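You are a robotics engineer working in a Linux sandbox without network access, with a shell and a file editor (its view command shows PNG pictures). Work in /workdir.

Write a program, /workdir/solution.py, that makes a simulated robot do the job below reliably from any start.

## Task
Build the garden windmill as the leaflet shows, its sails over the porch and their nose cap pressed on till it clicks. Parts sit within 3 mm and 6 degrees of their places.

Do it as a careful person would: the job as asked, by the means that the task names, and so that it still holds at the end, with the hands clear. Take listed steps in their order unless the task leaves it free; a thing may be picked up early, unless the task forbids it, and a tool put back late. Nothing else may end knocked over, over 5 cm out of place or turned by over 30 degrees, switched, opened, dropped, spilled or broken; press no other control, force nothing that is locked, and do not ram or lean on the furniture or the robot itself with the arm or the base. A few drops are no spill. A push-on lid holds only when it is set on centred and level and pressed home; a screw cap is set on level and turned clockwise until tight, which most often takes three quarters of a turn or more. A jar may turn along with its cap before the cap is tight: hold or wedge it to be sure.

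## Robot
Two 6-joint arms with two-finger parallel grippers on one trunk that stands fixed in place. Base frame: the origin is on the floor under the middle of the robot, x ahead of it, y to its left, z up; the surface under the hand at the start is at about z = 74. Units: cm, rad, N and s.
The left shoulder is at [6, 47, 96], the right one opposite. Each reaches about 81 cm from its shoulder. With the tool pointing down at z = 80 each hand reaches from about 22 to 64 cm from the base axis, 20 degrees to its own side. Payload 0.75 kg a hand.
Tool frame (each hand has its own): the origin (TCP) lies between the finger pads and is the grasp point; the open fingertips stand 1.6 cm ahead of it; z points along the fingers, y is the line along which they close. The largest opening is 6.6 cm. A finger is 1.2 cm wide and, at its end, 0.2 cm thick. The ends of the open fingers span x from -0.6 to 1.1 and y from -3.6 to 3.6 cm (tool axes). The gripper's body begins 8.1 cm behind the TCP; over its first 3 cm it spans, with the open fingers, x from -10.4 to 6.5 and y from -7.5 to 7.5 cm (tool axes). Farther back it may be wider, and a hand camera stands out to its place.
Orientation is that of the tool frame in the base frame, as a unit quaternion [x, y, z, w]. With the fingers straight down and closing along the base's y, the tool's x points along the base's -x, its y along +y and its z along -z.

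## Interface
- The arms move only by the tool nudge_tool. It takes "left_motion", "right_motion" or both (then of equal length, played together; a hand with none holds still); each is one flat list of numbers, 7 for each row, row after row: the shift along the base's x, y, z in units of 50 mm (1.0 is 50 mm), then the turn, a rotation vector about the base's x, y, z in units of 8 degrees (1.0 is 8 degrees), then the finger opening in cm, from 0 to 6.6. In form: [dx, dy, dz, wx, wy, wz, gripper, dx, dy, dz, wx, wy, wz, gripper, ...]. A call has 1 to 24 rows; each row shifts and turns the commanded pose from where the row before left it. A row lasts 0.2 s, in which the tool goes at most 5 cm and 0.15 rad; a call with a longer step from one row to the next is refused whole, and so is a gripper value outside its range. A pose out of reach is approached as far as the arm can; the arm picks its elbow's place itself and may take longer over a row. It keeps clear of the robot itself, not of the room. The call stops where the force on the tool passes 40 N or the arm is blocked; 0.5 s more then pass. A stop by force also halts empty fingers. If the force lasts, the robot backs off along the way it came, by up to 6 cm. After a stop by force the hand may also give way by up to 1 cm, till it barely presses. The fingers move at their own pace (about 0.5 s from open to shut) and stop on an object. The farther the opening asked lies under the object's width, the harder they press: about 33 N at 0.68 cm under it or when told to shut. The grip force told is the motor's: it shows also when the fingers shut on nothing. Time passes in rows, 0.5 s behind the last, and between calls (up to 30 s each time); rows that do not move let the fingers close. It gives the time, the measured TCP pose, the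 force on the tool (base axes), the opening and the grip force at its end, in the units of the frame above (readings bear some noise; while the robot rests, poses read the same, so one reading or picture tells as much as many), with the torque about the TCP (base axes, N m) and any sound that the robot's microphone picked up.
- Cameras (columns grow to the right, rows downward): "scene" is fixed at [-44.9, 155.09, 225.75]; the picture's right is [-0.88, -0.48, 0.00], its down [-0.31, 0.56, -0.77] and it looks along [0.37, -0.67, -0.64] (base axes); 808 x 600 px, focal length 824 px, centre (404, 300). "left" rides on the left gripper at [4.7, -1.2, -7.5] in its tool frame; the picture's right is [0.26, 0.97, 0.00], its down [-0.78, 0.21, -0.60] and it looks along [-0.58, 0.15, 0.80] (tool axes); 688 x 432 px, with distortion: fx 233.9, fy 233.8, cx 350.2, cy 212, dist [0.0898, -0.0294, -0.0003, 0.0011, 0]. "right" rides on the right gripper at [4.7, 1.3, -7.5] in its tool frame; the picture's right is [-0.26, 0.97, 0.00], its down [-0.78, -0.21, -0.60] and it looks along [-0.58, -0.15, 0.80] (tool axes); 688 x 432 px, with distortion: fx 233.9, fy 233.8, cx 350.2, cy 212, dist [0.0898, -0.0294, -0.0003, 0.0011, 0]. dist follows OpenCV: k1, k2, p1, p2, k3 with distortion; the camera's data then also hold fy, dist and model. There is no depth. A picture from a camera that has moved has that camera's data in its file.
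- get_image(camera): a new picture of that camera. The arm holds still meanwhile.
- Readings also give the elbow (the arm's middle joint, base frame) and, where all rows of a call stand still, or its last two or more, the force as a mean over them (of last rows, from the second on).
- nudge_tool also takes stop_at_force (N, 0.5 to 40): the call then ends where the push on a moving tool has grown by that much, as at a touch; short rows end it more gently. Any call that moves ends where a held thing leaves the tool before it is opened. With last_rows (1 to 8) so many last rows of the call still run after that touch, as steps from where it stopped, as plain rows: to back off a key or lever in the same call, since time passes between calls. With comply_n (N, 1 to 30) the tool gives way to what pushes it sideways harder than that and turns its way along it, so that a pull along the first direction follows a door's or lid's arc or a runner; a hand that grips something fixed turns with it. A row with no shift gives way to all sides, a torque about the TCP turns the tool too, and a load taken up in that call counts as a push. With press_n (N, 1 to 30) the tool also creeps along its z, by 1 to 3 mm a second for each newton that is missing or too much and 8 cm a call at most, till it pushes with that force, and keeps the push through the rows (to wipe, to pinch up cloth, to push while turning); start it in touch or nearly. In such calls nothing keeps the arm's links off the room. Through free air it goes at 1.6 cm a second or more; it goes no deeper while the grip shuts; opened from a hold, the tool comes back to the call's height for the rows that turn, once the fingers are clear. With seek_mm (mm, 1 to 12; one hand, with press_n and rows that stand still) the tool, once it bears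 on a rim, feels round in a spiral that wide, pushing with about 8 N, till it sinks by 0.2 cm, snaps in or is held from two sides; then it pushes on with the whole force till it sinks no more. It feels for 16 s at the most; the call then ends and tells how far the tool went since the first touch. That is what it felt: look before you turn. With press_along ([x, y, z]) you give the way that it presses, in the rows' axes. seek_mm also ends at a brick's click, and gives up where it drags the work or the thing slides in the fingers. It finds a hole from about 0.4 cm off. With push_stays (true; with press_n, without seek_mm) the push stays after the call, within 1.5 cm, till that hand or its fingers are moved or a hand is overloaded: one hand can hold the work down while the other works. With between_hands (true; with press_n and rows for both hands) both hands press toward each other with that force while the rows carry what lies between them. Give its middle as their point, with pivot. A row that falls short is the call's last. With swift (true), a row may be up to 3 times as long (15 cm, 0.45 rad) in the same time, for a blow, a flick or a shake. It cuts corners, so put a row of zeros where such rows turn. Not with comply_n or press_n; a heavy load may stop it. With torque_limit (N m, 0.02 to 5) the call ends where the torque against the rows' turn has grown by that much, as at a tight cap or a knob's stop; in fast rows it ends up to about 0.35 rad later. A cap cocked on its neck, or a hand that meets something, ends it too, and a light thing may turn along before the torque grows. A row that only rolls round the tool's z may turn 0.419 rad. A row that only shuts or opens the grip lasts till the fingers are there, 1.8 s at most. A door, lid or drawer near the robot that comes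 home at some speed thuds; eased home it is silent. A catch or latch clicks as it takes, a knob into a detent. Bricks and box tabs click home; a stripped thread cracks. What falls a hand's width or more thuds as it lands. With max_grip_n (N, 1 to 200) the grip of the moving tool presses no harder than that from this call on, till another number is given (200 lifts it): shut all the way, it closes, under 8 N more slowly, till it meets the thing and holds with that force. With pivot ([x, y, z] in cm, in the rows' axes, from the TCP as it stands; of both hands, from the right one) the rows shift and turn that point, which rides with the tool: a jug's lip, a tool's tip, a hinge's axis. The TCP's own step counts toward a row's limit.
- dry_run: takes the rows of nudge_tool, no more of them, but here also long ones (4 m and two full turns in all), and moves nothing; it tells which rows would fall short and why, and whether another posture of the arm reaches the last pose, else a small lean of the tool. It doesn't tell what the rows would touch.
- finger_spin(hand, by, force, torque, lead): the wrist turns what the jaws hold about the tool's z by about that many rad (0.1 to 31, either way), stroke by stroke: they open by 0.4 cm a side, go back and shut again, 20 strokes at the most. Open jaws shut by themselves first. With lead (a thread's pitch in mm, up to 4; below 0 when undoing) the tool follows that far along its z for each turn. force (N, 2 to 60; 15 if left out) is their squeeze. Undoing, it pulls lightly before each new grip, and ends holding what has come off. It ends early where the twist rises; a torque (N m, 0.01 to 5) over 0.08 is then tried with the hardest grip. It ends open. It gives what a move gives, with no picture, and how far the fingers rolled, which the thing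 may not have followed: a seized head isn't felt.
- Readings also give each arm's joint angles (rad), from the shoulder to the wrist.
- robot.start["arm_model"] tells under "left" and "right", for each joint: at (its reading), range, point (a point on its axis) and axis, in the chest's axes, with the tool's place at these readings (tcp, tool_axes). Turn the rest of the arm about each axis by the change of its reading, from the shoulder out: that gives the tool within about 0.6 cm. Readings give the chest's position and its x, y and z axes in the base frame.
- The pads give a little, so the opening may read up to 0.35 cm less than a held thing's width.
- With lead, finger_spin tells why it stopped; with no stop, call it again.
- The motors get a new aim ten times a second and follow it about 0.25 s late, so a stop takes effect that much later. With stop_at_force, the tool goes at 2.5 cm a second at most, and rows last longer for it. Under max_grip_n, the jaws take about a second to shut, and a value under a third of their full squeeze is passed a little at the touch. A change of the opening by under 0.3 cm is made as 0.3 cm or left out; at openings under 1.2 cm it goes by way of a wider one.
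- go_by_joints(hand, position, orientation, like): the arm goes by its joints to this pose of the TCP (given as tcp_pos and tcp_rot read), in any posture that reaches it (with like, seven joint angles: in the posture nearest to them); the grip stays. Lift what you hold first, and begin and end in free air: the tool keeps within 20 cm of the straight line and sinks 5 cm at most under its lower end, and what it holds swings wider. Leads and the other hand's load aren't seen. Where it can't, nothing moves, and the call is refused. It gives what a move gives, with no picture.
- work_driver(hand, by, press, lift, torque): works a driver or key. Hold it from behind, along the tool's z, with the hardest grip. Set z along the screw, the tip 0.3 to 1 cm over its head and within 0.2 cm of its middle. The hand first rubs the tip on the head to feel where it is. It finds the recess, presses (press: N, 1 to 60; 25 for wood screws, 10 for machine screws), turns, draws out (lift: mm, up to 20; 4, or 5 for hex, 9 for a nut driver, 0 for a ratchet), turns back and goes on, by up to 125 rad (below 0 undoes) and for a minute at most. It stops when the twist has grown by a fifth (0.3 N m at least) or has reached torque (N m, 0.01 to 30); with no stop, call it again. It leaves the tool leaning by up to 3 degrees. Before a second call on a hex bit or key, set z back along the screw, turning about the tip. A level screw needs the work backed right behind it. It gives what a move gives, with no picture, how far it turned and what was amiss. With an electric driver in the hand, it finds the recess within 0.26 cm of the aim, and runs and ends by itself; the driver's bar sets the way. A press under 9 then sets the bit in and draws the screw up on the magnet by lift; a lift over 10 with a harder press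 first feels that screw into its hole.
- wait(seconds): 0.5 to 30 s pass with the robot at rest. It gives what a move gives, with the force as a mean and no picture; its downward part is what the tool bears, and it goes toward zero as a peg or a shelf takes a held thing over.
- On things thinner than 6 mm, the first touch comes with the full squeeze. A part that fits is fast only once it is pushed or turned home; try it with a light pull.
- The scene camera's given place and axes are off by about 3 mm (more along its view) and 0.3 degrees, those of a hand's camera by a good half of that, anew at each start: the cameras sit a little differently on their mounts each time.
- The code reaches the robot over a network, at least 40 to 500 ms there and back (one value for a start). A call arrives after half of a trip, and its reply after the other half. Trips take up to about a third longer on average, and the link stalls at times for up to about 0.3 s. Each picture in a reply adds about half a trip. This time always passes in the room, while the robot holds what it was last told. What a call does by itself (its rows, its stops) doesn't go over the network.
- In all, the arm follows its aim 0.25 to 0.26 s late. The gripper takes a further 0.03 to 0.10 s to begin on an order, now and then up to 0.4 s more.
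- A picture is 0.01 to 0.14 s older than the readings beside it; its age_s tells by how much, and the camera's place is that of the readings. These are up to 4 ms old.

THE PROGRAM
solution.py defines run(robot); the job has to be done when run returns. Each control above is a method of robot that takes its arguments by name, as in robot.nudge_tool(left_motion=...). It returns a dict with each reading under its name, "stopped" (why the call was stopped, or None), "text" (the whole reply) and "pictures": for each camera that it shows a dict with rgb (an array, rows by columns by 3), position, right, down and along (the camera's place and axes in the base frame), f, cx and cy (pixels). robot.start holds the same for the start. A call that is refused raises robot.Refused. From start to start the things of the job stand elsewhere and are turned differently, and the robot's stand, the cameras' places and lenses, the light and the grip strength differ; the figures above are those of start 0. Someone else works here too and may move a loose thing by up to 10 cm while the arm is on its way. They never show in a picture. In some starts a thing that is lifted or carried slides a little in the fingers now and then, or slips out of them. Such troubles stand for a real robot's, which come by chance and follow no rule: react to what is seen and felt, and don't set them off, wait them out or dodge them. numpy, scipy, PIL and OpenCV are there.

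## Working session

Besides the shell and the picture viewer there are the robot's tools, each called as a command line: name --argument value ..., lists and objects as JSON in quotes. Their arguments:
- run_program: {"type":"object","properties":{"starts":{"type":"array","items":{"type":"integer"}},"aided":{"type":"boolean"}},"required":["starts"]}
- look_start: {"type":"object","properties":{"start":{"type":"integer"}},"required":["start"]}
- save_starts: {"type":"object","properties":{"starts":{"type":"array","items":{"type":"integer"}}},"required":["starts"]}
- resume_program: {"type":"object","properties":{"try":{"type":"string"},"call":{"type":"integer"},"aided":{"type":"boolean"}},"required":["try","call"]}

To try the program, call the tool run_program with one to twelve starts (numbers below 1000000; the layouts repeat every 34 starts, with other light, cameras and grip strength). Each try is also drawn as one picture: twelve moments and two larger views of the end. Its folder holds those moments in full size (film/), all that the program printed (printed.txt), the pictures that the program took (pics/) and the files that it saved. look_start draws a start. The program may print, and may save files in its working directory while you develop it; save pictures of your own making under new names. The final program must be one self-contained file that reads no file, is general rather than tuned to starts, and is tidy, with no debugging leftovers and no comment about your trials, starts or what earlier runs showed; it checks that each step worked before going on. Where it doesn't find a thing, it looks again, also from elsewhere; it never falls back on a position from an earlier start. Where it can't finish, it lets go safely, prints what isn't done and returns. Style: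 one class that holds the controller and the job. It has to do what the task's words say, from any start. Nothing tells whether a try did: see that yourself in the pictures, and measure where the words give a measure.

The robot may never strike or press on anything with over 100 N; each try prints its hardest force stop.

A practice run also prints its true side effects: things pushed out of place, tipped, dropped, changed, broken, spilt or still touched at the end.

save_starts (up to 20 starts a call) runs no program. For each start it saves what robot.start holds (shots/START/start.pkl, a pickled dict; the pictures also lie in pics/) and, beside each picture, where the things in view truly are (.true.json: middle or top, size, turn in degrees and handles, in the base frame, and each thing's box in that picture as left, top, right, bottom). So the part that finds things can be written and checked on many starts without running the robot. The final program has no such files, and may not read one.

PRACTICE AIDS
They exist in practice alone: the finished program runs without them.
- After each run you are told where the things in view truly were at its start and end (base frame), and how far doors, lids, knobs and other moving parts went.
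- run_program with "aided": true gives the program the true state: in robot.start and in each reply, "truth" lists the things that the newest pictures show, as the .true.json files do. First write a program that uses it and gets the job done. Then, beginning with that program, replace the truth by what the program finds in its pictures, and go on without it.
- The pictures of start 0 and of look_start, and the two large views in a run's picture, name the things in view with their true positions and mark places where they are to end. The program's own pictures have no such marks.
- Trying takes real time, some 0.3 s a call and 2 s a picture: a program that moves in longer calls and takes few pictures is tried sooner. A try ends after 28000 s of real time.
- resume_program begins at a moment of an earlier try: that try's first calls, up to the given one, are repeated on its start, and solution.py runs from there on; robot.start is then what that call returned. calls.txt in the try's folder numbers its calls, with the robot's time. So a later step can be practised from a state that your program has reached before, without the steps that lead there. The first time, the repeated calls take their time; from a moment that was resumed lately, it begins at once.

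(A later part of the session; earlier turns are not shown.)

View /workdir/tmp/s0.png

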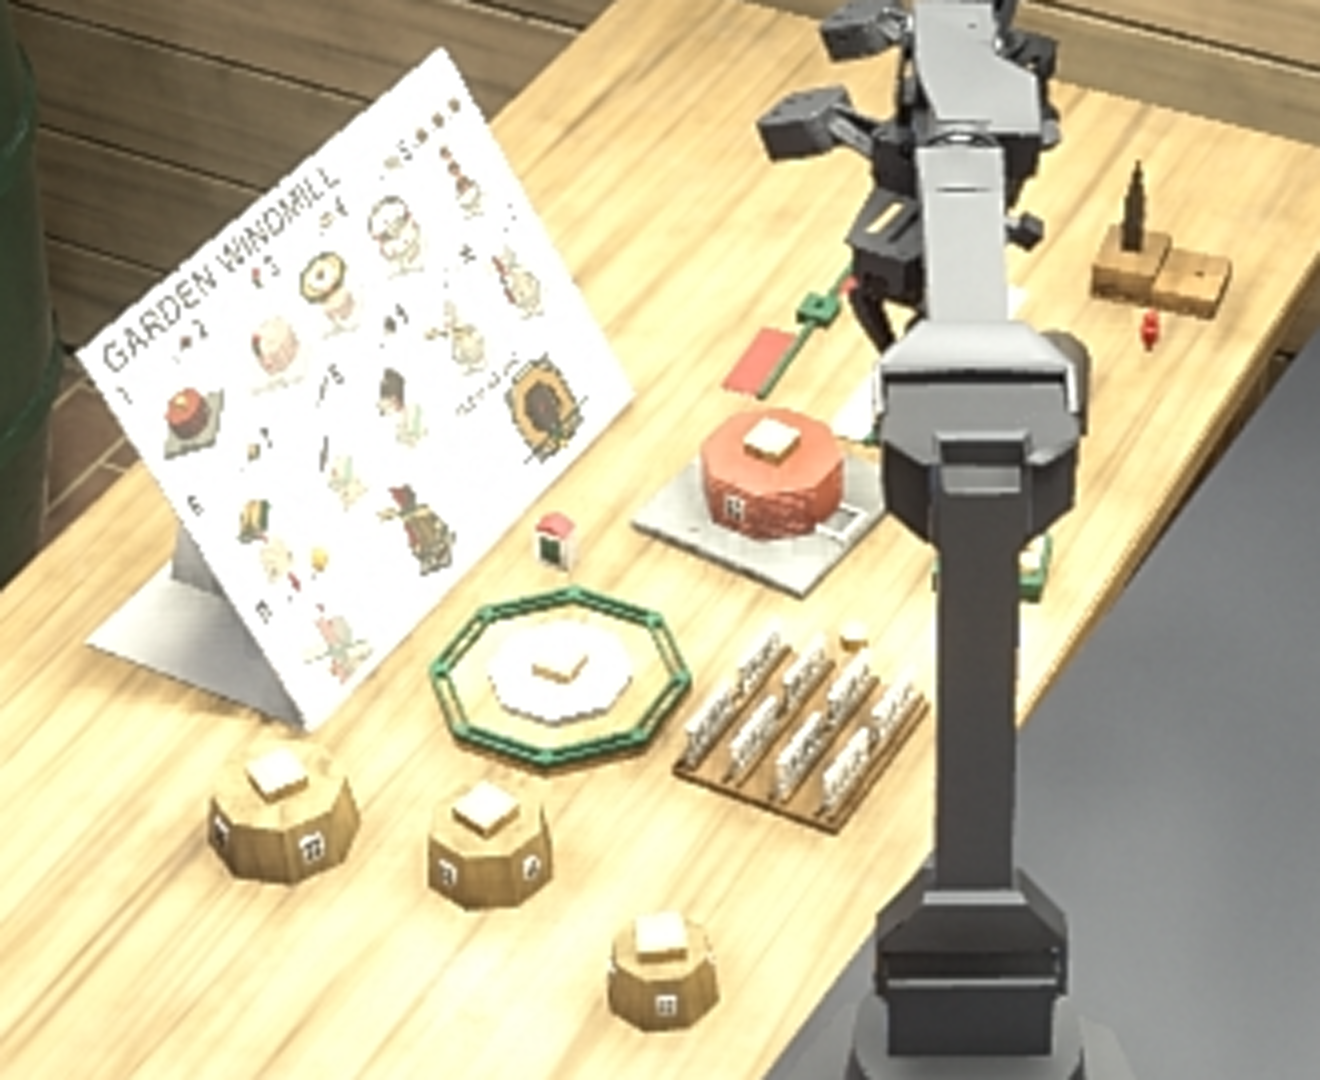

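View /workdir/tmp/all0.png

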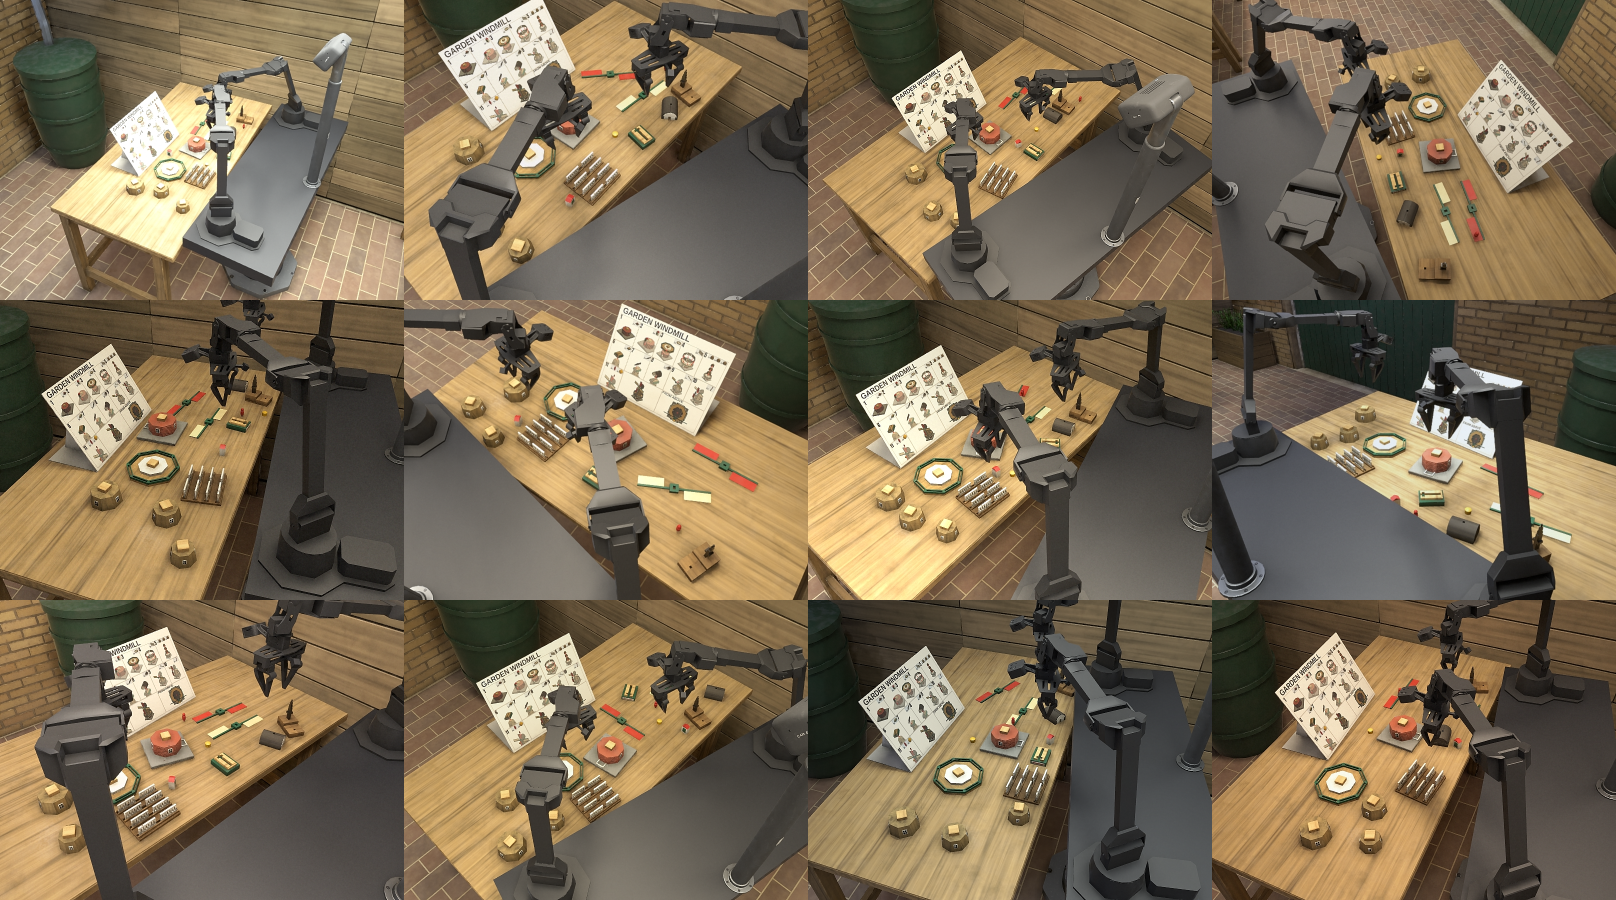

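```bash
cd /workdir; cat > tmp/lay.py <<'E'
import json,glob
names={}
for s in range(34):
    seen={}
    for f in glob.glob(f'shots/{s}/pics/*true.json'):
        for t in json.load(open(f))['things']:
            seen[(t['name'],tuple(t['centre']))]=t
    for k,t in seen.items():
        names.setdefault(t['name'],[]).append((s,t))
import numpy as np
for n,l in names.items():
    c=np.array([t['centre'] for s,t in l])
    print(n,len(l),'size',set(tuple(t['size']) for s,t in l),'min',c.min(0),'max',c.max(0), set(k for s,t in l for k in t))
    print('   yaw',sorted(set(int(t['yaw']) for s,t in l)))
print([(s,t['centre'][:2],t['yaw']) for s,t in names['windmill foot']])
E
python3 tmp/lay.py
```

```text
windmill foot 34 size {(15.0, 15.0, 7.2)} min [ 36.1 -17.3  77.6] max [61.5  8.5 77.6] {'box', 'yaw', 'tilt', 'foot_top_z', 'name', 'centre', 'size'}
   yaw [-179, -164, -162, -158, -103, -102, -101, -99, -94, -90, -81, -75, -71, -19, 1, 12, 19, 22, 58, 62, 68, 88, 106, 109, 118, 153, 160, 172]
porch 34 size {(2.6, 1.8, 3.9)} min [ 21.8 -28.6  75.9] max [60.4 33.1 75.9] {'box', 'yaw', 'tilt', 'foot_top_z', 'name', 'centre', 'size'}
   yaw [-177, -173, -169, -160, -154, -151, -146, -133, -132, -109, -87, -60, -57, -48, -41, -30, -25, -23, 11, 34, 40, 57, 62, 71, 76, 91, 92, 110, 151, 155, 159]
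stage deck 34 size {(16.6, 16.6, 3.2)} min [45.5  6.7 75.6] max [70.5 31.  75.6] {'box', 'yaw', 'tilt', 'foot_top_z', 'name', 'centre', 'size'}
   yaw [-171, -166, -148, -112, -109, -104, -103, -101, -99, -97, -93, -92, -90, -89, -88, -86, -82, -80, -78, -76, -72, -71, -4, -2, -1, 8, 13, 16, 109, 139, 173]
white railing 272 size {(5.4, 0.5, 3.2)} min [21.7 -5.9 76.6] max [51.6 32.  76.6] {'box', 'yaw', 'tilt', 'foot_top_z', 'name', 'centre', 'size'}
   yaw [-133, -109, -106, -105, -104, -102, -101, -100, -97, -96, -93, -92, -90, -89, -88, -87, -86, -84, -83, -82, -81, -80, -79, -78, -77, -76, -74, -66, -65]
large thatched storey 34 size {(9.2, 9.2, 5.8)} min [28.3 26.8 76.9] max [75.4 53.3 76.9] {'box', 'yaw', 'tilt', 'foot_top_z', 'name', 'centre', 'size'}
   yaw [-172, -167, -157, -148, -105, -91, -74, -71, -70, -66, -42, -34, -27, -26, -25, -14, -13, -2, 3, 17, 27, 39, 57, 68, 78, 83, 89, 102, 116, 125, 133, 153, 154]
medium thatched storey 34 size {(8.0, 8.0, 5.6)} min [26.2 19.6 76.8] max [72.  51.1 76.8] {'box', 'yaw', 'tilt', 'foot_top_z', 'name', 'centre', 'size'}
   yaw [-176, -172, -161, -158, -148, -112, -105, -89, -86, -83, -72, -71, -66, -59, -57, -49, -39, -29, -1, 2, 3, 14, 22, 27, 42, 46, 75, 79, 106, 125, 164]
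small thatched storey 34 size {(6.8, 6.8, 5.4)} min [22.7  1.5 76.7] max [49.5 51.  76.7] {'box', 'yaw', 'tilt', 'foot_top_z', 'name', 'centre', 'size'}
   yaw [-165, -157, -146, -144, -141, -119, -113, -104, -100, -98, -96, -90, -87, -33, -30, -12, 7, 26, 27, 41, 51, 53, 54, 59, 66, 67, 94, 95, 121]
green cap floor 34 size {(5.8, 7.8, 2.6)} min [ 26.  -44.2  75.3] max [65.6  0.9 75.3] {'box', 'yaw', 'tilt', 'foot_top_z', 'name', 'centre', 'size'}
   yaw [-171, -169, -166, -164, -137, -136, -111, -110, -102, -101, -88, -86, -82, -77, -73, -67, -65, -24, -13, -2, 22, 24, 26, 88, 89, 92, 94, 108, 111, 157, 167, 168, 170]
windshaft 34 size {(2.0, 1.6, 10.9)} min [ 23.8 -59.5  80. ] max [ 52.9 -26.9  80. ] {'box', 'yaw', 'tilt', 'foot_top_z', 'name', 'centre', 'size'}
   yaw [-121, -117, -116, -115, -113, -107, -106, -105, -102, -100, -99, -97, -96, -95, -89, -88, -87, -86, -80, -79, -77, -74, -73, -63, -48]
[(0, [47.8, -4.8], -94.0), (1, [55.8, 0.1], 19.0), (2, [53.0, 3.9], -81.0), (3, [55.2, -17.2], 68.0), (4, [59.8, -7.4], 88.0), (5, [53.1, 3.6], -103.0), (6, [56.7, -9.4], -164.0), (7, [48.5, 3.7], -75.0), (8, [57.2, 3.2], -19.0), (9, [42.4, 3.2], -158.0), (10, [43.0, -12.4], -101.0), (11, [50.7, -17.3], -102.0), (12, [56.5, -0.1], 109.0), (13, [50.5, -4.9], 153.0), (14, [52.0, -3.1], -99.0), (15, [55.6, -3.9], 12.0), (16, [49.8, -6.5], 172.0), (17, [58.9, -8.4], 58.0), (18, [50.2, -5.1], -75.0), (19, [43.0, 8.5], 62.0), (20, [46.1, -1.0], 22.0), (21, [55.3, -6.5], -94.0), (22, [60.6, -8.5], -81.0), (23, [41.7, -1.7], 160.0), (24, [61.5, -12.1], 106.0), (25, [43.3, -5.7], -90.0), (26, [55.1, 1.9], -81.0), (27, [55.1, -3.9], 118.0), (28, [36.1, -10.9], 1.0), (29, [54.4, -13.9], -162.0), (30, [46.6, -9.2], -103.0), (31, [52.1, -9.1], -179.0), (32, [50.9, 4.9], 106.0), (33,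 [48.9, -1.4], -71.0)]
```

```bash
cd /workdir; cat > tmp/u.py <<'E'
import pickle, numpy as np
d=pickle.load(open('shots/0/start.pkl','rb'))
p=d['pictures']['scene']
def un(u,v,z):
    r=p['along']+(u-p['cx'])/p['f']*p['right']+(v-p['cy'])/p['f']*p['down']
    return p['position']+r*(z-p['position'][2])/r[2]
for n,(u,v,z) in dict(l1=(276,352,74),l2=(359,269,74),red=(404,247,75),nose=(413,329,75),fin=(487,253,75),blk=(492,243,76),roof=(466,258,77)).items(): print(n,un(u,v,z))
E
python3 tmp/u.py
cat > solution.py <<'E'
import numpy as np, pickle
from scipy.spatial.transform import Rotation as Rot
import cv2

def down(yaw=0, pitch=0):
    # yaw about z (deg), pitch: tool z leans toward heading
    R0=np.array([[-1,0,0],[0,1,0],[0,0,-1.]])
    return Rot.from_euler('z',yaw,degrees=True).as_matrix()@Rot.from_euler('y',-pitch,degrees=True).as_matrix()@R0

class X:
    def __init__(s,robot):
        s.r=robot; s.last=robot.start
        s.cmd={h:s.pose(h) for h in ('left','right')}
        s.g={'left':6.6,'right':6.6}
        s.n=0
    def pose(s,h):
        return np.array(s.last[h+'_tcp_pos']),Rot.from_quat(s.last[h+'_tcp_rot']).as_matrix()
    def move(s,h,p,R,g=None):
        p0,R0=s.cmd[h]
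        if g is not None: s.g[h]=g
        d=np.array(p)-p0; w=Rot.from_matrix(R@R0.T).as_rotvec()
        n=int(max(1,np.ceil(max(np.linalg.norm(d)/3,np.linalg.norm(w)/0.12))))
        rows=[list(d/n/5)+list(np.degrees(w)/n/8)+[s.g[h]]]*n
        for i in range(0,n,24):
            s.last=s.r.nudge_tool(**{h+'_motion':[float(x) for r in rows[i:i+24] for x in r]})
        s.cmd[h]=(np.array(p,float),R)
        pp,RR=s.pose(h)
        print(h,'goal',np.round(p,2),'err',np.round(pp-p,2),np.round(np.degrees(Rot.from_matrix(RR@R.T).as_rotvec()),2),s.last['stopped'],list(s.last['pictures']) if s.last.get('pictures') else None)
    def pic(s,c,name):
        r=s.r.get_image(camera=c)
        pickle.dump(r,open(name+'.pkl','wb'))
        cv2.imwrite(name+'.png',r['pictures'][c]['rgb'][:,:,::-1])
        return r

def run(robot):
    x=X(robot)
    print([m for m in dir(robot) if not m.startswith('_')])
    x.move('left',[30,40,105],down(0))
    print(x.last['text'])
    for i,(p,pitch) in enumerate([([50,5,100],25),([57,12,98],25),([57,0,98],25),([57,-8,98],25),([55,14,89],25),([55,4,90],25),([55,-6,90],25)]):
        x.move('right',p,down(0,pitch))
        r=x.pic('right',f'leaf{i}')
    print(r['text']); print(r.keys()); print(r.get('truth'))
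    for i,(p,yaw) in enumerate([([45,-5,95],0),([40,-20,88],0),([33,-8,85],0),([35,-38,92],0),([50,-28,85],0)]):
        x.move('right',p,down(yaw))
        r=x.pic('right',f'part{i}')
        print(r.get('truth'))
    x.move('right',[35,-35,105],down(0))
    x.pic('scene','scene')
E
```

```text
l1 [62.87324771 31.06718031 74.        ]
l2 [ 62.38949114 -10.78725826  74.        ]
red [ 55.29457405 -25.99685689  75.        ]
nose [34.66523087  6.18449692 75.        ]
fin [ 31.47799825 -35.60393972  75.        ]
blk [ 31.78233813 -39.83778466  76.        ]
roof [ 34.93867192 -27.71371705  77.        ]
```

```bash
cd /workdir; python3 - <<'E'
s=open('solution.py').read()
s=s.replace("[([50,5,100],25),([57,12,98],25),([57,0,98],25),([57,-8,98],25),([55,14,89],25),([55,4,90],25),([55,-6,90],25)]","[([55,8,100],40),([64,20,101],45),([64,8,101],45),([64,-3,101],45),([60,20,92],45),([60,8,92],45),([60,-3,92],45),([57,20,85],45),([57,8,86],45),([57,-3,87],45)]")
s=s.replace("x.move('left',[30,40,105],down(0))","x.move('left',[25,50,105],down(0))")
open('solution.py','w').write(s)
E
```

```text
(no output)
```

run_program --starts '[0]' --aided true

```text
start 0: the program ran to its end; ended at 40 s after 33 calls; force stops 0; side effects: none; picture: runs/003_start0/film.png
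truly, at the start (base frame, cm): windmill foot middle [47.8, -4.8, 77.6], turned -94.0 degrees; porch middle [58.6, 7.4, 75.9], turned -173.0 degrees; stage deck middle [51.1, 18.6, 75.6], turned -86.0 degrees; white railing middle [28.9, 18.7, 76.6], turned -89.0 degrees; white railing middle [29.1, 11.7, 76.6], turned -89.0 degrees; white railing middle [32.3, 18.8, 76.6], turned -89.0 degrees; white railing middle [32.5, 11.8, 76.6], turned -89.0 degrees; white railing middle [35.7, 18.9, 76.6], turned -89.0 degrees; white railing middle [35.9, 11.9, 76.6], turned -89.0 degrees; white railing middle [39.1, 19.0, 76.6], turned -89.0 degrees; white railing middle [39.3, 12.0, 76.6], turned -89.0 degrees; large thatched storey middle [59.3, 39.0, 76.9], turned -27.0 degrees; medium thatched storey middle [46.0, 34.9, 76.8], turned 79.0 degrees; small thatched storey middle [30.8, 38.8, 76.7], turned -144.0 degrees; green cap floor middle [30.9, -6.6, 75.3], turned 108.0 degrees; windshaft middle [37.3, -43.5, 80.0], turned -79.0 degrees
truly, at the end (base frame, cm): windmill foot middle [47.8, -4.8, 77.6], turned -94.0 degrees; porch middle [58.6, 7.4, 75.9], turned -173.0 degrees; stage deck middle [51.1, 18.6, 75.6], turned -86.0 degrees; white railing middle [28.9, 18.7, 76.6], turned -89.0 degrees; white railing middle [29.1, 11.7, 76.6], turned -89.0 degrees; white railing middle [32.3, 18.8, 76.6], turned -89.0 degrees; white railing middle [32.5, 11.8, 76.6], turned -89.0 degrees; white railing middle [35.7, 18.9, 76.6], turned -89.0 degrees; white railing middle [35.9, 11.9, 76.6], turned -89.0 degrees; white railing middle [39.1, 19.0, 76.6], turned -89.0 degrees; white railing middle [39.3, 12.0, 76.6], turned -89.0 degrees; large thatched storey middle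 [59.3, 39.0, 76.9], turned -27.0 degrees; medium thatched storey middle [46.0, 34.9, 76.8], turned 79.0 degrees; small thatched storey middle [30.8, 38.8, 76.7], turned -144.0 degrees; green cap floor middle [30.9, -6.6, 75.3], turned 108.0 degrees; windshaft middle [37.3, -43.5, 80.0], turned -79.0 degrees
_top_z': [74.0, 76.6]}, {'name': 'windshaft', 'centre': [37.3, -43.5, 80.0], 'size': [2.0, 1.6, 10.9], 'yaw': -79.0, 'tilt': 0, 'foot_top_z': [74.6, 85.5]}]
right goal [ 50 -28  85] err [-33.48  -3.56   0.29] [ 0.23 26.35 -0.23] None None
[{'name': 'windmill foot', 'centre': [47.8, -4.8, 77.6], 'size': [15.0, 15.0, 7.2], 'yaw': -94.0, 'tilt': 0, 'foot_top_z': [74.0, 81.2]}, {'name': 'porch', 'centre': [58.6, 7.4, 75.9], 'size': [2.6, 1.8, 3.9], 'yaw': -173.0, 'tilt': 0, 'foot_top_z': [74.0, 77.9]}, {'name': 'stage deck', 'centre': [51.1, 18.6, 75.6], 'size': [16.6, 16.6, 3.2], 'yaw': -86.0, 'tilt': 0, 'foot_top_z': [74.0, 77.2]}, {'name': 'white railing', 'centre': [28.9, 18.7, 76.6], 'size': [5.4, 0.5, 3.2], 'yaw': -89.0, 'tilt': 0, 'foot_top_z': [75.0, 78.2]}, {'name': 'white railing', 'centre': [29.1, 11.7, 76.6], 'size': [5.4, 0.5, 3.2], 'yaw': -89.0, 'tilt': 0, 'foot_top_z': [75.0, 78.2]}, {'name': 'white railing', 'centre': [32.3, 18.8, 76.6], 'size': [5.4, 0.5, 3.2], 'yaw': -89.0, 'tilt': 0, 'foot_top_z': [75.0, 78.2]}, {'name': 'white railing', 'centre': [32.5, 11.8, 76.6], 'size': [5.4, 0.5, 3.2], 'yaw': -89.0, 'tilt': 0, 'foot_top_z': [75.0, 78.2]}, {'name': 'white railing', 'centre': [35.7, 18.9, 76.6], 'size': [5.4, 0.5, 3.2], 'yaw': -89.0, 'tilt': 0, 'foot_top_z': [75.0, 78.2]}, {'name': 'white railing', 'centre': [35.9, 11.9, 76.6], 'size': [5.4, 0.5, 3.2], 'yaw': -89.0, 'tilt': 0, 'foot_top_z': [75.0, 78.2]}, {'name': 'white railing', 'centre': [39.1,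 19.0, 76.6], 'size': [5.4, 0.5, 3.2], 'yaw': -89.0, 'tilt': 0, 'foot_top_z': [75.0, 78.2]}, {'name': 'white railing', 'centre': [39.3, 12.0, 76.6], 'size': [5.4, 0.5, 3.2], 'yaw': -89.0, 'tilt': 0, 'foot_top_z': [75.0, 78.2]}, {'name': 'large thatched storey', 'centre': [59.3, 39.0, 76.9], 'size': [9.2, 9.2, 5.8], 'yaw': -27.0, 'tilt': 0, 'foot_top_z': [74.0, 79.8]}, {'name': 'medium thatched storey', 'centre': [46.0, 34.9, 76.8], 'size': [8.0, 8.0, 5.6], 'yaw': 79.0, 'tilt': 0, 'foot_top_z': [74.0, 79.6]}, {'name': 'small thatched storey', 'centre': [30.8, 38.8, 76.7], 'size': [6.8, 6.8, 5.4], 'yaw': -144.0, 'tilt': 0, 'foot_top_z': [74.0, 79.4]}, {'name': 'green cap floor', 'centre': [30.9, -6.6, 75.3], 'size': [5.8, 7.8, 2.6], 'yaw': 108.0, 'tilt': 0, 'foot_top_z': [74.0, 76.6]}, {'name': 'windshaft', 'centre': [37.3, -43.5, 80.0], 'size': [2.0, 1.6, 10.9], 'yaw': -79.0, 'tilt': 0, 'foot_top_z': [74.6, 85.5]}]
right goal [ 35 -35 105] err [-32.9   -3.4   -0.32] [-0.23 26.24 -0.58] None None
```

```bash
cd /workdir; ls runs/003_start0 runs/003_start0/*/ | head -80; cut -c1-400 runs/003_start0/printed.txt; cut -c1-250 runs/003_start0/calls.txt
```

```text
runs/003_start0:
calls.txt
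film
film.png
leaf0.pkl
leaf0.png
leaf1.pkl
leaf1.png
leaf2.pkl
leaf2.png
leaf3.pkl
leaf3.png
leaf4.pkl
leaf4.png
leaf5.pkl
leaf5.png
leaf6.pkl
leaf6.png
leaf7.pkl
leaf7.png
leaf8.pkl
leaf8.png
leaf9.pkl
leaf9.png
part0.pkl
part0.png
part1.pkl
part1.png
part2.pkl
part2.png
part3.pkl
part3.png
part4.pkl
part4.png
pics
printed.txt
scene.pkl
scene.png
solution.py

runs/003_start0/film/:
00_0s.png
01_5s.png
02_11s.png
03_11s.png
04_16s.png
05_21s.png
06_28s.png
07_33s.png
08_40s.png
09_40s.png
10_40s.png
11_40s.png

runs/003_start0/pics/:
000_left.json
000_left.png
000_right.json
000_right.png
000_scene.json
000_scene.png
004_right.json
004_right.png
006_right.json
006_right.png
008_right.json
008_right.png
011_right.json
011_right.png
013_right.json
013_right.png
016_right.json
016_right.png
018_right.json
018_right.png
021_right.json
021_right.png
023_right.json
023_right.png
025_right.json
['Refused', 'start']
left goal [ 25  50 105] err [ 0.14 -0.06  0.61] [-0.8   0.57  0.  ] None None
time: 3.3
left_tcp_pos: [25.14, 49.94, 105.61]
left_tcp_rot: [0.0, 1.0, -0.007, -0.005]
left_wrist_force: [4.6, -0.1, 3.2]
left_moment: [0.01, 0.19, -0.01]
left_grip_width: 6.59
left_gripper_force: 0.1
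left_joint angles: [-0.166, -0.541, 0.0, 2.084, 0.012, 1.611, -0.168]
left_elbow: [-4.21, 45.3, 124.8]
right_tcp_pos: [34.12, -9.25, 102.13]
right_tcp_rot: [-0.001, 1.0, -0.007, -0.005]
right_wrist_force: [-2.4, -4.1, -2.5]
right_moment: [0.13, -0.1, 0.01]
right_grip_width: 6.59
right_gripper_force: 0.1
right_joint angles: [0.93, 0.412, 0.0, 1.126, 0.0, 1.623, 0.929]
right_elbow: [16.38, -33.0, 121.11]
left joints allow a turn about the tool's z of: [2.793, -3.142]
chest position: [0.0, -0.01, 95.99]
chest axes: [[1.0, 0.0, 0.0], [0.0, 1.0, 0.0], [0.0, 0.0, 1.0]]
right goal [ 55   8 100] err [-11.28  -9.38   1.25] [-0.08 21.94  0.22] None None
right goal [ 64  20 101] err [-20.28 -21.25   0.22] [-0.13 26.7   0.32] None None
right goal [ 64   8 101] err [-20.25 -20.75  -1.01] [-1.2  27.75 -0.12] None None
right goal [ 64  -3 101] err [-20.29 -20.92  -0.5 ] [-0.67 27.75  0.1 ] None None
right goal [60 20 92] err [-20.23 -21.56   0.2 ] [-0.13 26.7   0.32] None None
right goal [60  8 92] err [-20.44 -21.14  -0.94] [-1.05 27.62 -0.18] None None
right goal [60 -3 92] err [-20.41 -21.15  -0.43] [-0.67 27.51  0.1 ] None None
right goal [57 20 85] err [-20.37 -21.78   0.19] [-0.18 26.47  0.43] None None
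right goal [57  8 86] err [-20.46 -21.31  -0.83] [-1.05 27.39 -0.18] None None
right goal [57 -3 87] err [-20.37 -21.19  -0.11] [-0.67 27.39  0.1 ] None None
taken
dict_keys(['stopped', 'text', 'taken', 'truth', 'pictures'])
[{'name': 'windmill foot', 'centre': [47.8, -4.8, 77.6], 'size': [15.0, 15.0, 7.2], 'yaw': -94.0, 'tilt': 0, 'foot_top_z': [74.0, 81.2]}, {'name': 'porch', 'centre': [58.6, 7.4, 75.9], 'size': [2.6, 1.8, 3.9], 'yaw': -173.0, 'tilt': 0, 'foot_top_z': [74.0, 77.9]}, {'name': 'stage deck', 'centre': [51.1, 18.6, 75.6], 'size': [16.6, 16.6, 3.2], 'yaw': -86.0, 'tilt': 0, 'foot_top_z': [74.0, 77.2]}, {
right goal [45 -5 95] err [-20.24 -21.35  -0.11] [-0.69 27.29 -0.58] None None
[{'name': 'windmill foot', 'centre': [47.8, -4.8, 77.6], 'size': [15.0, 15.0, 7.2], 'yaw': -94.0, 'tilt': 0, 'foot_top_z': [74.0, 81.2]}, {'name': 'porch', 'centre': [58.6, 7.4, 75.9], 'size': [2.6, 1.8, 3.9], 'yaw': -173.0, 'tilt': 0, 'foot_top_z': [74.0, 77.9]}, {'name': 'stage deck', 'centre': [51.1, 18.6, 75.6], 'size': [16.6, 16.6, 3.2], 'yaw': -86.0, 'tilt': 0, 'foot_top_z': [74.0, 77.2]}, {
right goal [ 40 -20  88] err [-20.1  -20.9    0.88] [ 0.46 27.07 -0.23] None None
[{'name': 'windmill foot', 'centre': [47.8, -4.8, 77.6], 'size': [15.0, 15.0, 7.2], 'yaw': -94.0, 'tilt': 0, 'foot_top_z': [74.0, 81.2]}, {'name': 'porch', 'centre': [58.6, 7.4, 75.9], 'size': [2.6, 1.8, 3.9], 'yaw': -173.0, 'tilt': 0, 'foot_top_z': [74.0, 77.9]}, {'name': 'stage deck', 'centre': [51.1, 18.6, 75.6], 'size': [16.6, 16.6, 3.2], 'yaw': -86.0, 'tilt': 0, 'foot_top_z': [74.0, 77.2]}, {
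right goal [33 -8 85] err [-20.33 -21.68   1.06] [ 0.23 26.24  0.  ] None None
[{'name': 'windmill foot', 'centre': [47.8, -4.8, 77.6], 'size': [15.0, 15.0, 7.2], 'yaw': -94.0, 'tilt': 0, 'foot_top_z': [74.0, 81.2]}, {'name': 'porch', 'centre': [58.6, 7.4, 75.9], 'size': [2.6, 1.8, 3.9], 'yaw': -173.0, 'tilt': 0, 'foot_top_z': [74.0, 77.9]}, {'name': 'stage deck', 'centre': [51.1, 18.6, 75.6], 'size': [16.6, 16.6, 3.2], 'yaw': -86.0, 'tilt': 0, 'foot_top_z': [74.0, 77.2]}, {
right goal [ 35 -38  92] err [-21.84   4.34  -5.14] [ 0.12 26.35 -0.35] None None
[{'name': 'windmill foot', 'centre': [47.8, -4.8, 77.6], 'size': [15.0, 15.0, 7.2], 'yaw': -94.0, 'tilt': 0, 'foot_top_z': [74.0, 81.2]}, {'name': 'porch', 'centre': [58.6, 7.4, 75.9], 'size': [2.6, 1.8, 3.9], 'yaw': -173.0, 'tilt': 0, 'foot_top_z': [74.0, 77.9]}, {'name': 'stage deck', 'centre': [51.1, 18.6, 75.6], 'size': [16.6, 16.6, 3.2], 'yaw': -86.0, 'tilt': 0, 'foot_top_z': [74.0, 77.2]}, {
right goal [ 50 -28  85] err [-33.48  -3.56   0.29] [ 0.23 26.35 -0.23] None None
[{'name': 'windmill foot', 'centre': [47.8, -4.8, 77.6], 'size': [15.0, 15.0, 7.2], 'yaw': -94.0, 'tilt': 0, 'foot_top_z': [74.0, 81.2]}, {'name': 'porch', 'centre': [58.6, 7.4, 75.9], 'size': [2.6, 1.8, 3.9], 'yaw': -173.0, 'tilt': 0, 'foot_top_z': [74.0, 77.9]}, {'name': 'stage deck', 'centre': [51.1, 18.6, 75.6], 'size': [16.6, 16.6, 3.2], 'yaw': -86.0, 'tilt': 0, 'foot_top_z': [74.0, 77.2]}, {
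right goal [ 35 -35 105] err [-32.9   -3.4   -0.32] [-0.23 26.24 -0.58] None None
1 3.3 s nudge_tool
2 5.2 s nudge_tool
3 5.5 s get_image
4 6.7 s nudge_tool
5 7.0 s get_image
6 9.0 s nudge_tool
7 9.3 s get_image
8 11.0 s nudge_tool
9 11.3 s get_image
10 14.1 s nudge_tool
11 14.4 s get_image
12 16.2 s nudge_tool
13 16.5 s get_image
14 18.3 s nudge_tool
15 18.6 s get_image
16 21.3 s nudge_tool
17 21.6 s get_image
18 23.6 s nudge_tool
19 23.9 s get_image
20 25.7 s nudge_tool
21 26.0 s get_image
22 28.4 s nudge_tool
23 28.7 s get_image
24 30.8 s nudge_tool
25 31.1 s get_image
26 33.1 s nudge_tool
27 33.4 s get_image
28 34.8 s nudge_tool
29 35.1 s get_image
30 36.5 s nudge_tool
31 36.8 s get_image
32 39.6 s nudge_tool
33 39.9 s get_image
```

```bash
cd /workdir; cat > tmp/kin.py <<'E'
import pickle, numpy as np
from scipy.spatial.transform import Rotation as Rot
np.set_printoptions(precision=3,suppress=True)
for s in (0,7,19):
  d=pickle.load(open(f'shots/{s}/start.pkl','rb'))
  for h in ('left','right'):
    m=d['arm_model'][h]
    P=np.array(m['point']);A=np.array(m['axis']);t=np.array(m['tcp']);T=np.array(m['tool_axes']).T
    q=np.array(m['at'])
    for j in range(6,-1,-1):
        if j==2: continue
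        R=Rot.from_rotvec(-q[j]*A[j]/np.linalg.norm(A[j])).as_matrix()
        c=P[j].copy()
        P[j+1:]=(P[j+1:]-c)@R.T+c; A[j+1:]=A[j+1:]@R.T; t=R@(t-c)+c; T=R@T
    print(h);print(np.hstack([P,A]));print(t);print(T)
E
python3 tmp/kin.py | head -60
```

```text
left
[[ 6.    47.    -4.81   0.     0.    -1.   ]
 [ 6.    47.     0.     0.     1.     0.   ]
 [ 6.    47.     0.     0.     0.     0.   ]
 [11.958 46.994 30.     0.     1.    -0.   ]
 [11.959 46.999 49.996 -0.    -0.    -1.   ]
 [11.961 46.998 59.999 -0.     1.    -0.   ]
 [11.967 47.003 70.469 -0.    -0.    -1.   ]]
[11.962 46.997 79.97 ]
[[ 1.     0.001 -0.001]
 [-0.001  1.     0.   ]
 [ 0.001 -0.     1.   ]]
right
[[  6.    -47.     -4.8     0.      0.      1.   ]
 [  6.    -47.      0.      0.      1.      0.   ]
 [  6.    -47.      0.      0.      0.      0.   ]
 [ 11.951 -46.999  29.998   0.      1.      0.   ]
 [ 11.95  -47.004  50.003  -0.      0.      1.   ]
 [ 11.95  -46.999  60.007  -0.      1.     -0.   ]
 [ 11.955 -47.     70.478  -0.      0.      1.   ]]
[ 11.946 -46.997  79.979]
[[ 1.    -0.001 -0.001]
 [ 0.001  1.     0.   ]
 [ 0.001 -0.     1.   ]]
left
[[ 6.    47.    -4.81   0.     0.    -1.   ]
 [ 6.    47.     0.    -0.     1.     0.   ]
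 [ 6.    47.     0.     0.     0.     0.   ]
 [11.957 47.    29.997 -0.     1.    -0.   ]
 [11.952 47.    49.994  0.    -0.    -1.   ]
 [11.955 47.006 59.992 -0.     1.    -0.   ]
 [11.952 46.999 70.463  0.    -0.    -1.   ]]
[11.944 47.007 79.964]
[[ 1.     0.001 -0.001]
 [-0.001  1.     0.   ]
 [ 0.001 -0.     1.   ]]
right
[[  6.    -47.     -4.8     0.      0.      1.   ]
 [  6.    -47.      0.     -0.      1.      0.   ]
 [  6.    -47.      0.      0.      0.      0.   ]
 [ 11.948 -47.001  30.     -0.      1.      0.   ]
 [ 11.944 -46.996  50.005  -0.      0.      1.   ]
 [ 11.951 -46.999  59.999   0.      1.     -0.   ]
 [ 11.943 -46.996  70.47   -0.      0.      1.   ]]
[ 11.929 -46.999  79.971]
[[ 1.    -0.001 -0.001]
 [ 0.001  1.     0.   ]
 [ 0.001 -0.     1.   ]]
left
[[ 6.    47.    -4.81   0.     0.    -1.   ]
 [ 6.    47.     0.     0.     1.     0.   ]
 [ 6.    47.     0.     0.     0.     0.   ]
 [11.953 46.997 29.996  0.     1.     0.   ]
 [11.945 47.    49.988  0.     0.    -1.   ]
 [11.948 47.001 59.995  0.     1.     0.   ]
 [11.951 46.999 70.466  0.     0.    -1.   ]]
[11.943 46.997 79.966]
[[ 1.     0.001 -0.001]
 [-0.001  1.    -0.   ]
 [ 0.001  0.     1.   ]]
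```

View /workdir/runs/003_start0/leaf4.png

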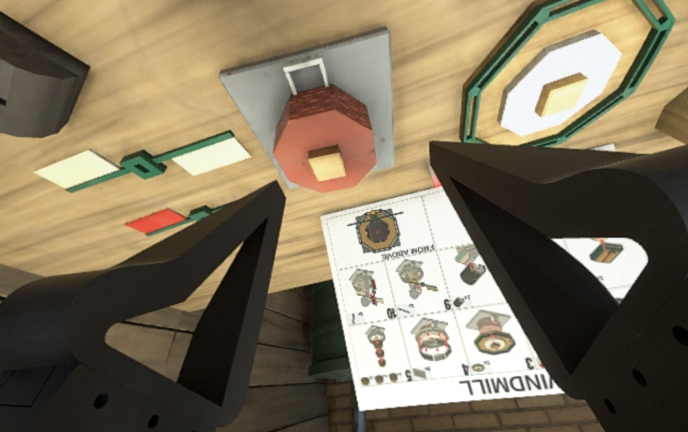

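```bash
cd /workdir; mkdir -p dev; cat > dev/base.py <<'E'
import numpy as np, pickle
from scipy.spatial.transform import Rotation as Rot
import cv2
np.set_printoptions(precision=2,suppress=True,linewidth=200)
def rx(a): c,s=np.cos(a),np.sin(a); return np.array([[1,0,0],[0,c,-s],[0,s,c]])
def ry(a): c,s=np.cos(a),np.sin(a); return np.array([[c,0,s],[0,1,0],[-s,0,c]])
def rz(a): c,s=np.cos(a),np.sin(a); return np.array([[c,-s,0],[s,c,0],[0,0,1]])
SH={'left':np.array([6,47,96.]),'right':np.array([6,-47,96.])}
def tool(head=0,pitch=0,roll=0):
    return rz(np.radians(head))@ry(np.pi-np.radians(pitch))@rz(np.radians(roll))
def ik(h,p,R):
    w=np.array(p)-19.97*R[:,2]-SH[h]
    q0=np.arctan2(w[1],w[0]); r=np.hypot(w[0],w[1]); D=np.hypot(r,w[2])
    L1=np.hypot(30,5.955); b=np.arctan2(5.955,30)
    c=(D*D-L1*L1-900)/(2*L1*30)
    if abs(c)>1: return None
    e=np.arccos(c); q3=e+b
    q1=np.arctan2(r,w[2])-np.arctan2(30*np.sin(e),L1+30*np.cos(e))-b
    M=(rz(q0)@ry(q1+q3)).T@R
    q5=np.arccos(np.clip(M[2,2],-1,1)); q4=np.arctan2(M[1,2],M[0,2]); q6=np.arctan2(M[2,1],-M[2,0])
    return np.array([q0,q1,q3,q4,q5,q6,D])
def az(h,p): return np.degrees(np.arctan2(p[1]-SH[h][1],p[0]-SH[h][0]))
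class X:
    def __init__(s,robot):
        s.r=robot; s.last=robot.start
        s.cmd={h:s.pose(h) for h in ('left','right')}
        s.g={'left':6.6,'right':6.6}
        s.n=0
    def pose(s,h):
        return np.array(s.last[h+'_tcp_pos']),Rot.from_quat(s.last[h+'_tcp_rot']).as_matrix()
    def move(s,h,p,R,g=None,**kw):
        p0,R0=s.cmd[h]
        q=ik(h,p,R)
        if q is None or q[6]>60: print('UNREACH',h,p); return False
        if g is not None: s.g[h]=g
        d=np.array(p)-p0; w=Rot.from_matrix(R@R0.T).as_rotvec()
        n=int(max(1,np.ceil(max(np.linalg.norm(d)/3,np.linalg.norm(w)/0.12))))
        rows=[list(d/n/5)+list(np.degrees(w)/n/8)+[s.g[h]]]*n
        for i in range(0,n,24):
            s.last=s.r.nudge_tool(**{h+'_motion':[float(x) for r in rows[i:i+24] for x in r]},**kw)
        s.cmd[h]=(np.array(p,float),R)
        pp,RR=s.pose(h)
        print(h,'goal',np.round(p,2),'err',np.round(pp-p,2),np.round(np.degrees(Rot.from_matrix(RR@R.T).as_rotvec()),2),s.last['stopped'],'q',q,'F',s.last[h+'_wrist_force'])
        return True
    def pic(s,c,name):
        r=s.r.get_image(camera=c)
        r=dict(r); r['read']={k:v for k,v in s.last.items() if k not in('pictures',)}
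        pickle.dump(r,open(name+'.pkl','wb'))
        cv2.imwrite(name+'.png',r['pictures'][c]['rgb'][:,:,::-1])
        return r
E
cat dev/base.py > solution.py; cat >> solution.py <<'E'
def run(robot):
    x=X(robot)
    x.move('right',[35,-35,105],tool(20))
    for i,(p,hd,pitch) in enumerate([([55,15,101],-20,55),([66,22,103],-10,55),([66,10,103],-20,55),([66,1,103],-35,60),([61,1,95],-35,60),([61,11,95],-20,55),([61,22,95],-10,55),([57,22,88],-10,55),([57,11,88],-20,55),([57,2,89],-35,55)]):
        x.move('left',p,tool(hd,pitch))
        r=x.pic('left',f'leaf{i}')
    print(r['text'],r['taken'])
    x.move('left',[45,30,100],tool(-20))
    x.pic('scene','scene')
E
```

```text
(no output)
```

run_program --starts '[0]'

```text
start 0: the program ran to its end; ended at 27 s after 22 calls; force stops 0; side effects: none; picture: runs/004_start0/film.png
truly, at the start (base frame, cm): windmill foot middle [47.8, -4.8, 77.6], turned -94.0 degrees; porch middle [58.6, 7.4, 75.9], turned -173.0 degrees; stage deck middle [51.1, 18.6, 75.6], turned -86.0 degrees; white railing middle [28.9, 18.7, 76.6], turned -89.0 degrees; white railing middle [29.1, 11.7, 76.6], turned -89.0 degrees; white railing middle [32.3, 18.8, 76.6], turned -89.0 degrees; white railing middle [32.5, 11.8, 76.6], turned -89.0 degrees; white railing middle [35.7, 18.9, 76.6], turned -89.0 degrees; white railing middle [35.9, 11.9, 76.6], turned -89.0 degrees; white railing middle [39.1, 19.0, 76.6], turned -89.0 degrees; white railing middle [39.3, 12.0, 76.6], turned -89.0 degrees; large thatched storey middle [59.3, 39.0, 76.9], turned -27.0 degrees; medium thatched storey middle [46.0, 34.9, 76.8], turned 79.0 degrees; small thatched storey middle [30.8, 38.8, 76.7], turned -144.0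 degrees; green cap floor middle [30.9, -6.6, 75.3], turned 108.0 degrees; windshaft middle [37.3, -43.5, 80.0], turned -79.0 degrees
truly, at the end (base frame, cm): windmill foot middle [47.8, -4.8, 77.6], turned -94.0 degrees; porch middle [58.6, 7.4, 75.9], turned -173.0 degrees; stage deck middle [51.1, 18.6, 75.6], turned -86.0 degrees; white railing middle [28.9, 18.7, 76.6], turned -89.0 degrees; white railing middle [29.1, 11.7, 76.6], turned -89.0 degrees; white railing middle [32.3, 18.8, 76.6], turned -89.0 degrees; white railing middle [32.5, 11.8, 76.6], turned -89.0 degrees; white railing middle [35.7, 18.9, 76.6], turned -89.0 degrees; white railing middle [35.9, 11.9, 76.6], turned -89.0 degrees; white railing middle [39.1, 19.0, 76.6], turned -89.0 degrees; white railing middle [39.3, 12.0, 76.6], turned -89.0 degrees; large thatched storey middle [59.3, 39.0, 76.9], turned -27.0 degrees; medium thatched storey middle [46.0, 34.9, 76.8], turned 79.0 degrees; small thatched storey middle [30.8, 38.8, 76.7], turned -144.0 degrees; green cap floor middle [30.9, -6.6, 75.3], turned 108.0 degrees; windshaft middle [37.3, -43.5, 80.0], turned -79.0 degrees
right goal [ 35 -35 105] err [0.25 0.14 0.33] [ 0.52  1.02 -0.08] None q [ 0.39 -0.15  1.77 -0.    1.52  0.04 42.71] F [6.6, 3.0, 2.3]
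left goal [ 55  15 101] err [-0.26  0.06  0.29] [-0.41  0.48 -0.53] None q [-0.67  0.3   1.62  0.76  0.38 -0.91 45.81] F [-0.7, -0.5, 1.9]
left goal [ 66  22 103] err [-0.42  0.12 -0.26] [-0.42  0.26 -0.84] None q [-0.47  0.5   1.24  0.5   0.52 -0.61 52.52] F [-9.0, 4.9, -1.3]
left goal [ 66  10 103] err [-0.25  0.62 -0.37] [-0.15  0.49 -0.5 ] None q [-0.61  0.74  0.83  0.35  0.67 -0.44 57.61] F [-10.6, 8.1, -3.1]
UNREACH left [66, 1, 103]
left goal [61  1 95] err [-0.13  0.45  0.07] [-0.27  0.39 -0.45] None q [-0.72  0.79  1.04  0.36  0.28 -0.41 55.23] F [1.6, -1.7, 2.6]
left goal [61 11 95] err [-0.22 -0.13 -2.73] [ 0.92  2.07 -1.02] None q [-0.65  0.61  1.33  0.77  0.36 -0.92 51.03] F [8.7, -5.6, -3.9]
left goal [61 22 95] err [-0.3   0.06 -2.21] [ 0.65  1.86 -0.62] None q [-0.52  0.44  1.62  1.09  0.32 -1.27 45.96] F [7.4, -4.5, -3.3]
left goal [57 22 88] err [-0.2   0.22  0.17] [-0.61 -0.14 -0.79] None q [-0.57  0.48  1.83  1.85  0.33 -2.1  41.48] F [2.3, 0.3, 2.3]
left goal [57 11 88] err [-0.28  0.61 -0.15] [-0.03  0.31 -0.31] None q [-0.71  0.63  1.56  1.49  0.29 -1.7  46.97] F [-5.7, 4.5, 2.7]
left goal [57  2 89] err [-0.19  0.55 -0.38] [-0.01  0.8  -0.57] None q [-0.76  0.76  1.27  0.66  0.2  -0.74 51.98] F [-4.7, 6.5, 2.7]
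taken 
left goal [ 45  30 100] err [-0.05  0.19 -1.53] [-0.09  2.11 -0.04] None q [-0.41  0.24  1.46  0.    1.44 -0.06 48.83] F [0.1, -0.9, -4.6]
```

```bash
cd /workdir; python3 - <<'E'
import cv2,numpy as np
ims=[cv2.imread(f'runs/004_start0/leaf{i}.png')[::-1,::-1] for i in range(10)]
cv2.imwrite('tmp/a.png',np.vstack([np.hstack(ims[i:i+2]) for i in (0,2,4)]))
cv2.imwrite('tmp/b.png',np.vstack([np.hstack(ims[i:i+2]) for i in (6,8)]))
E
```

```text
(no output)
```

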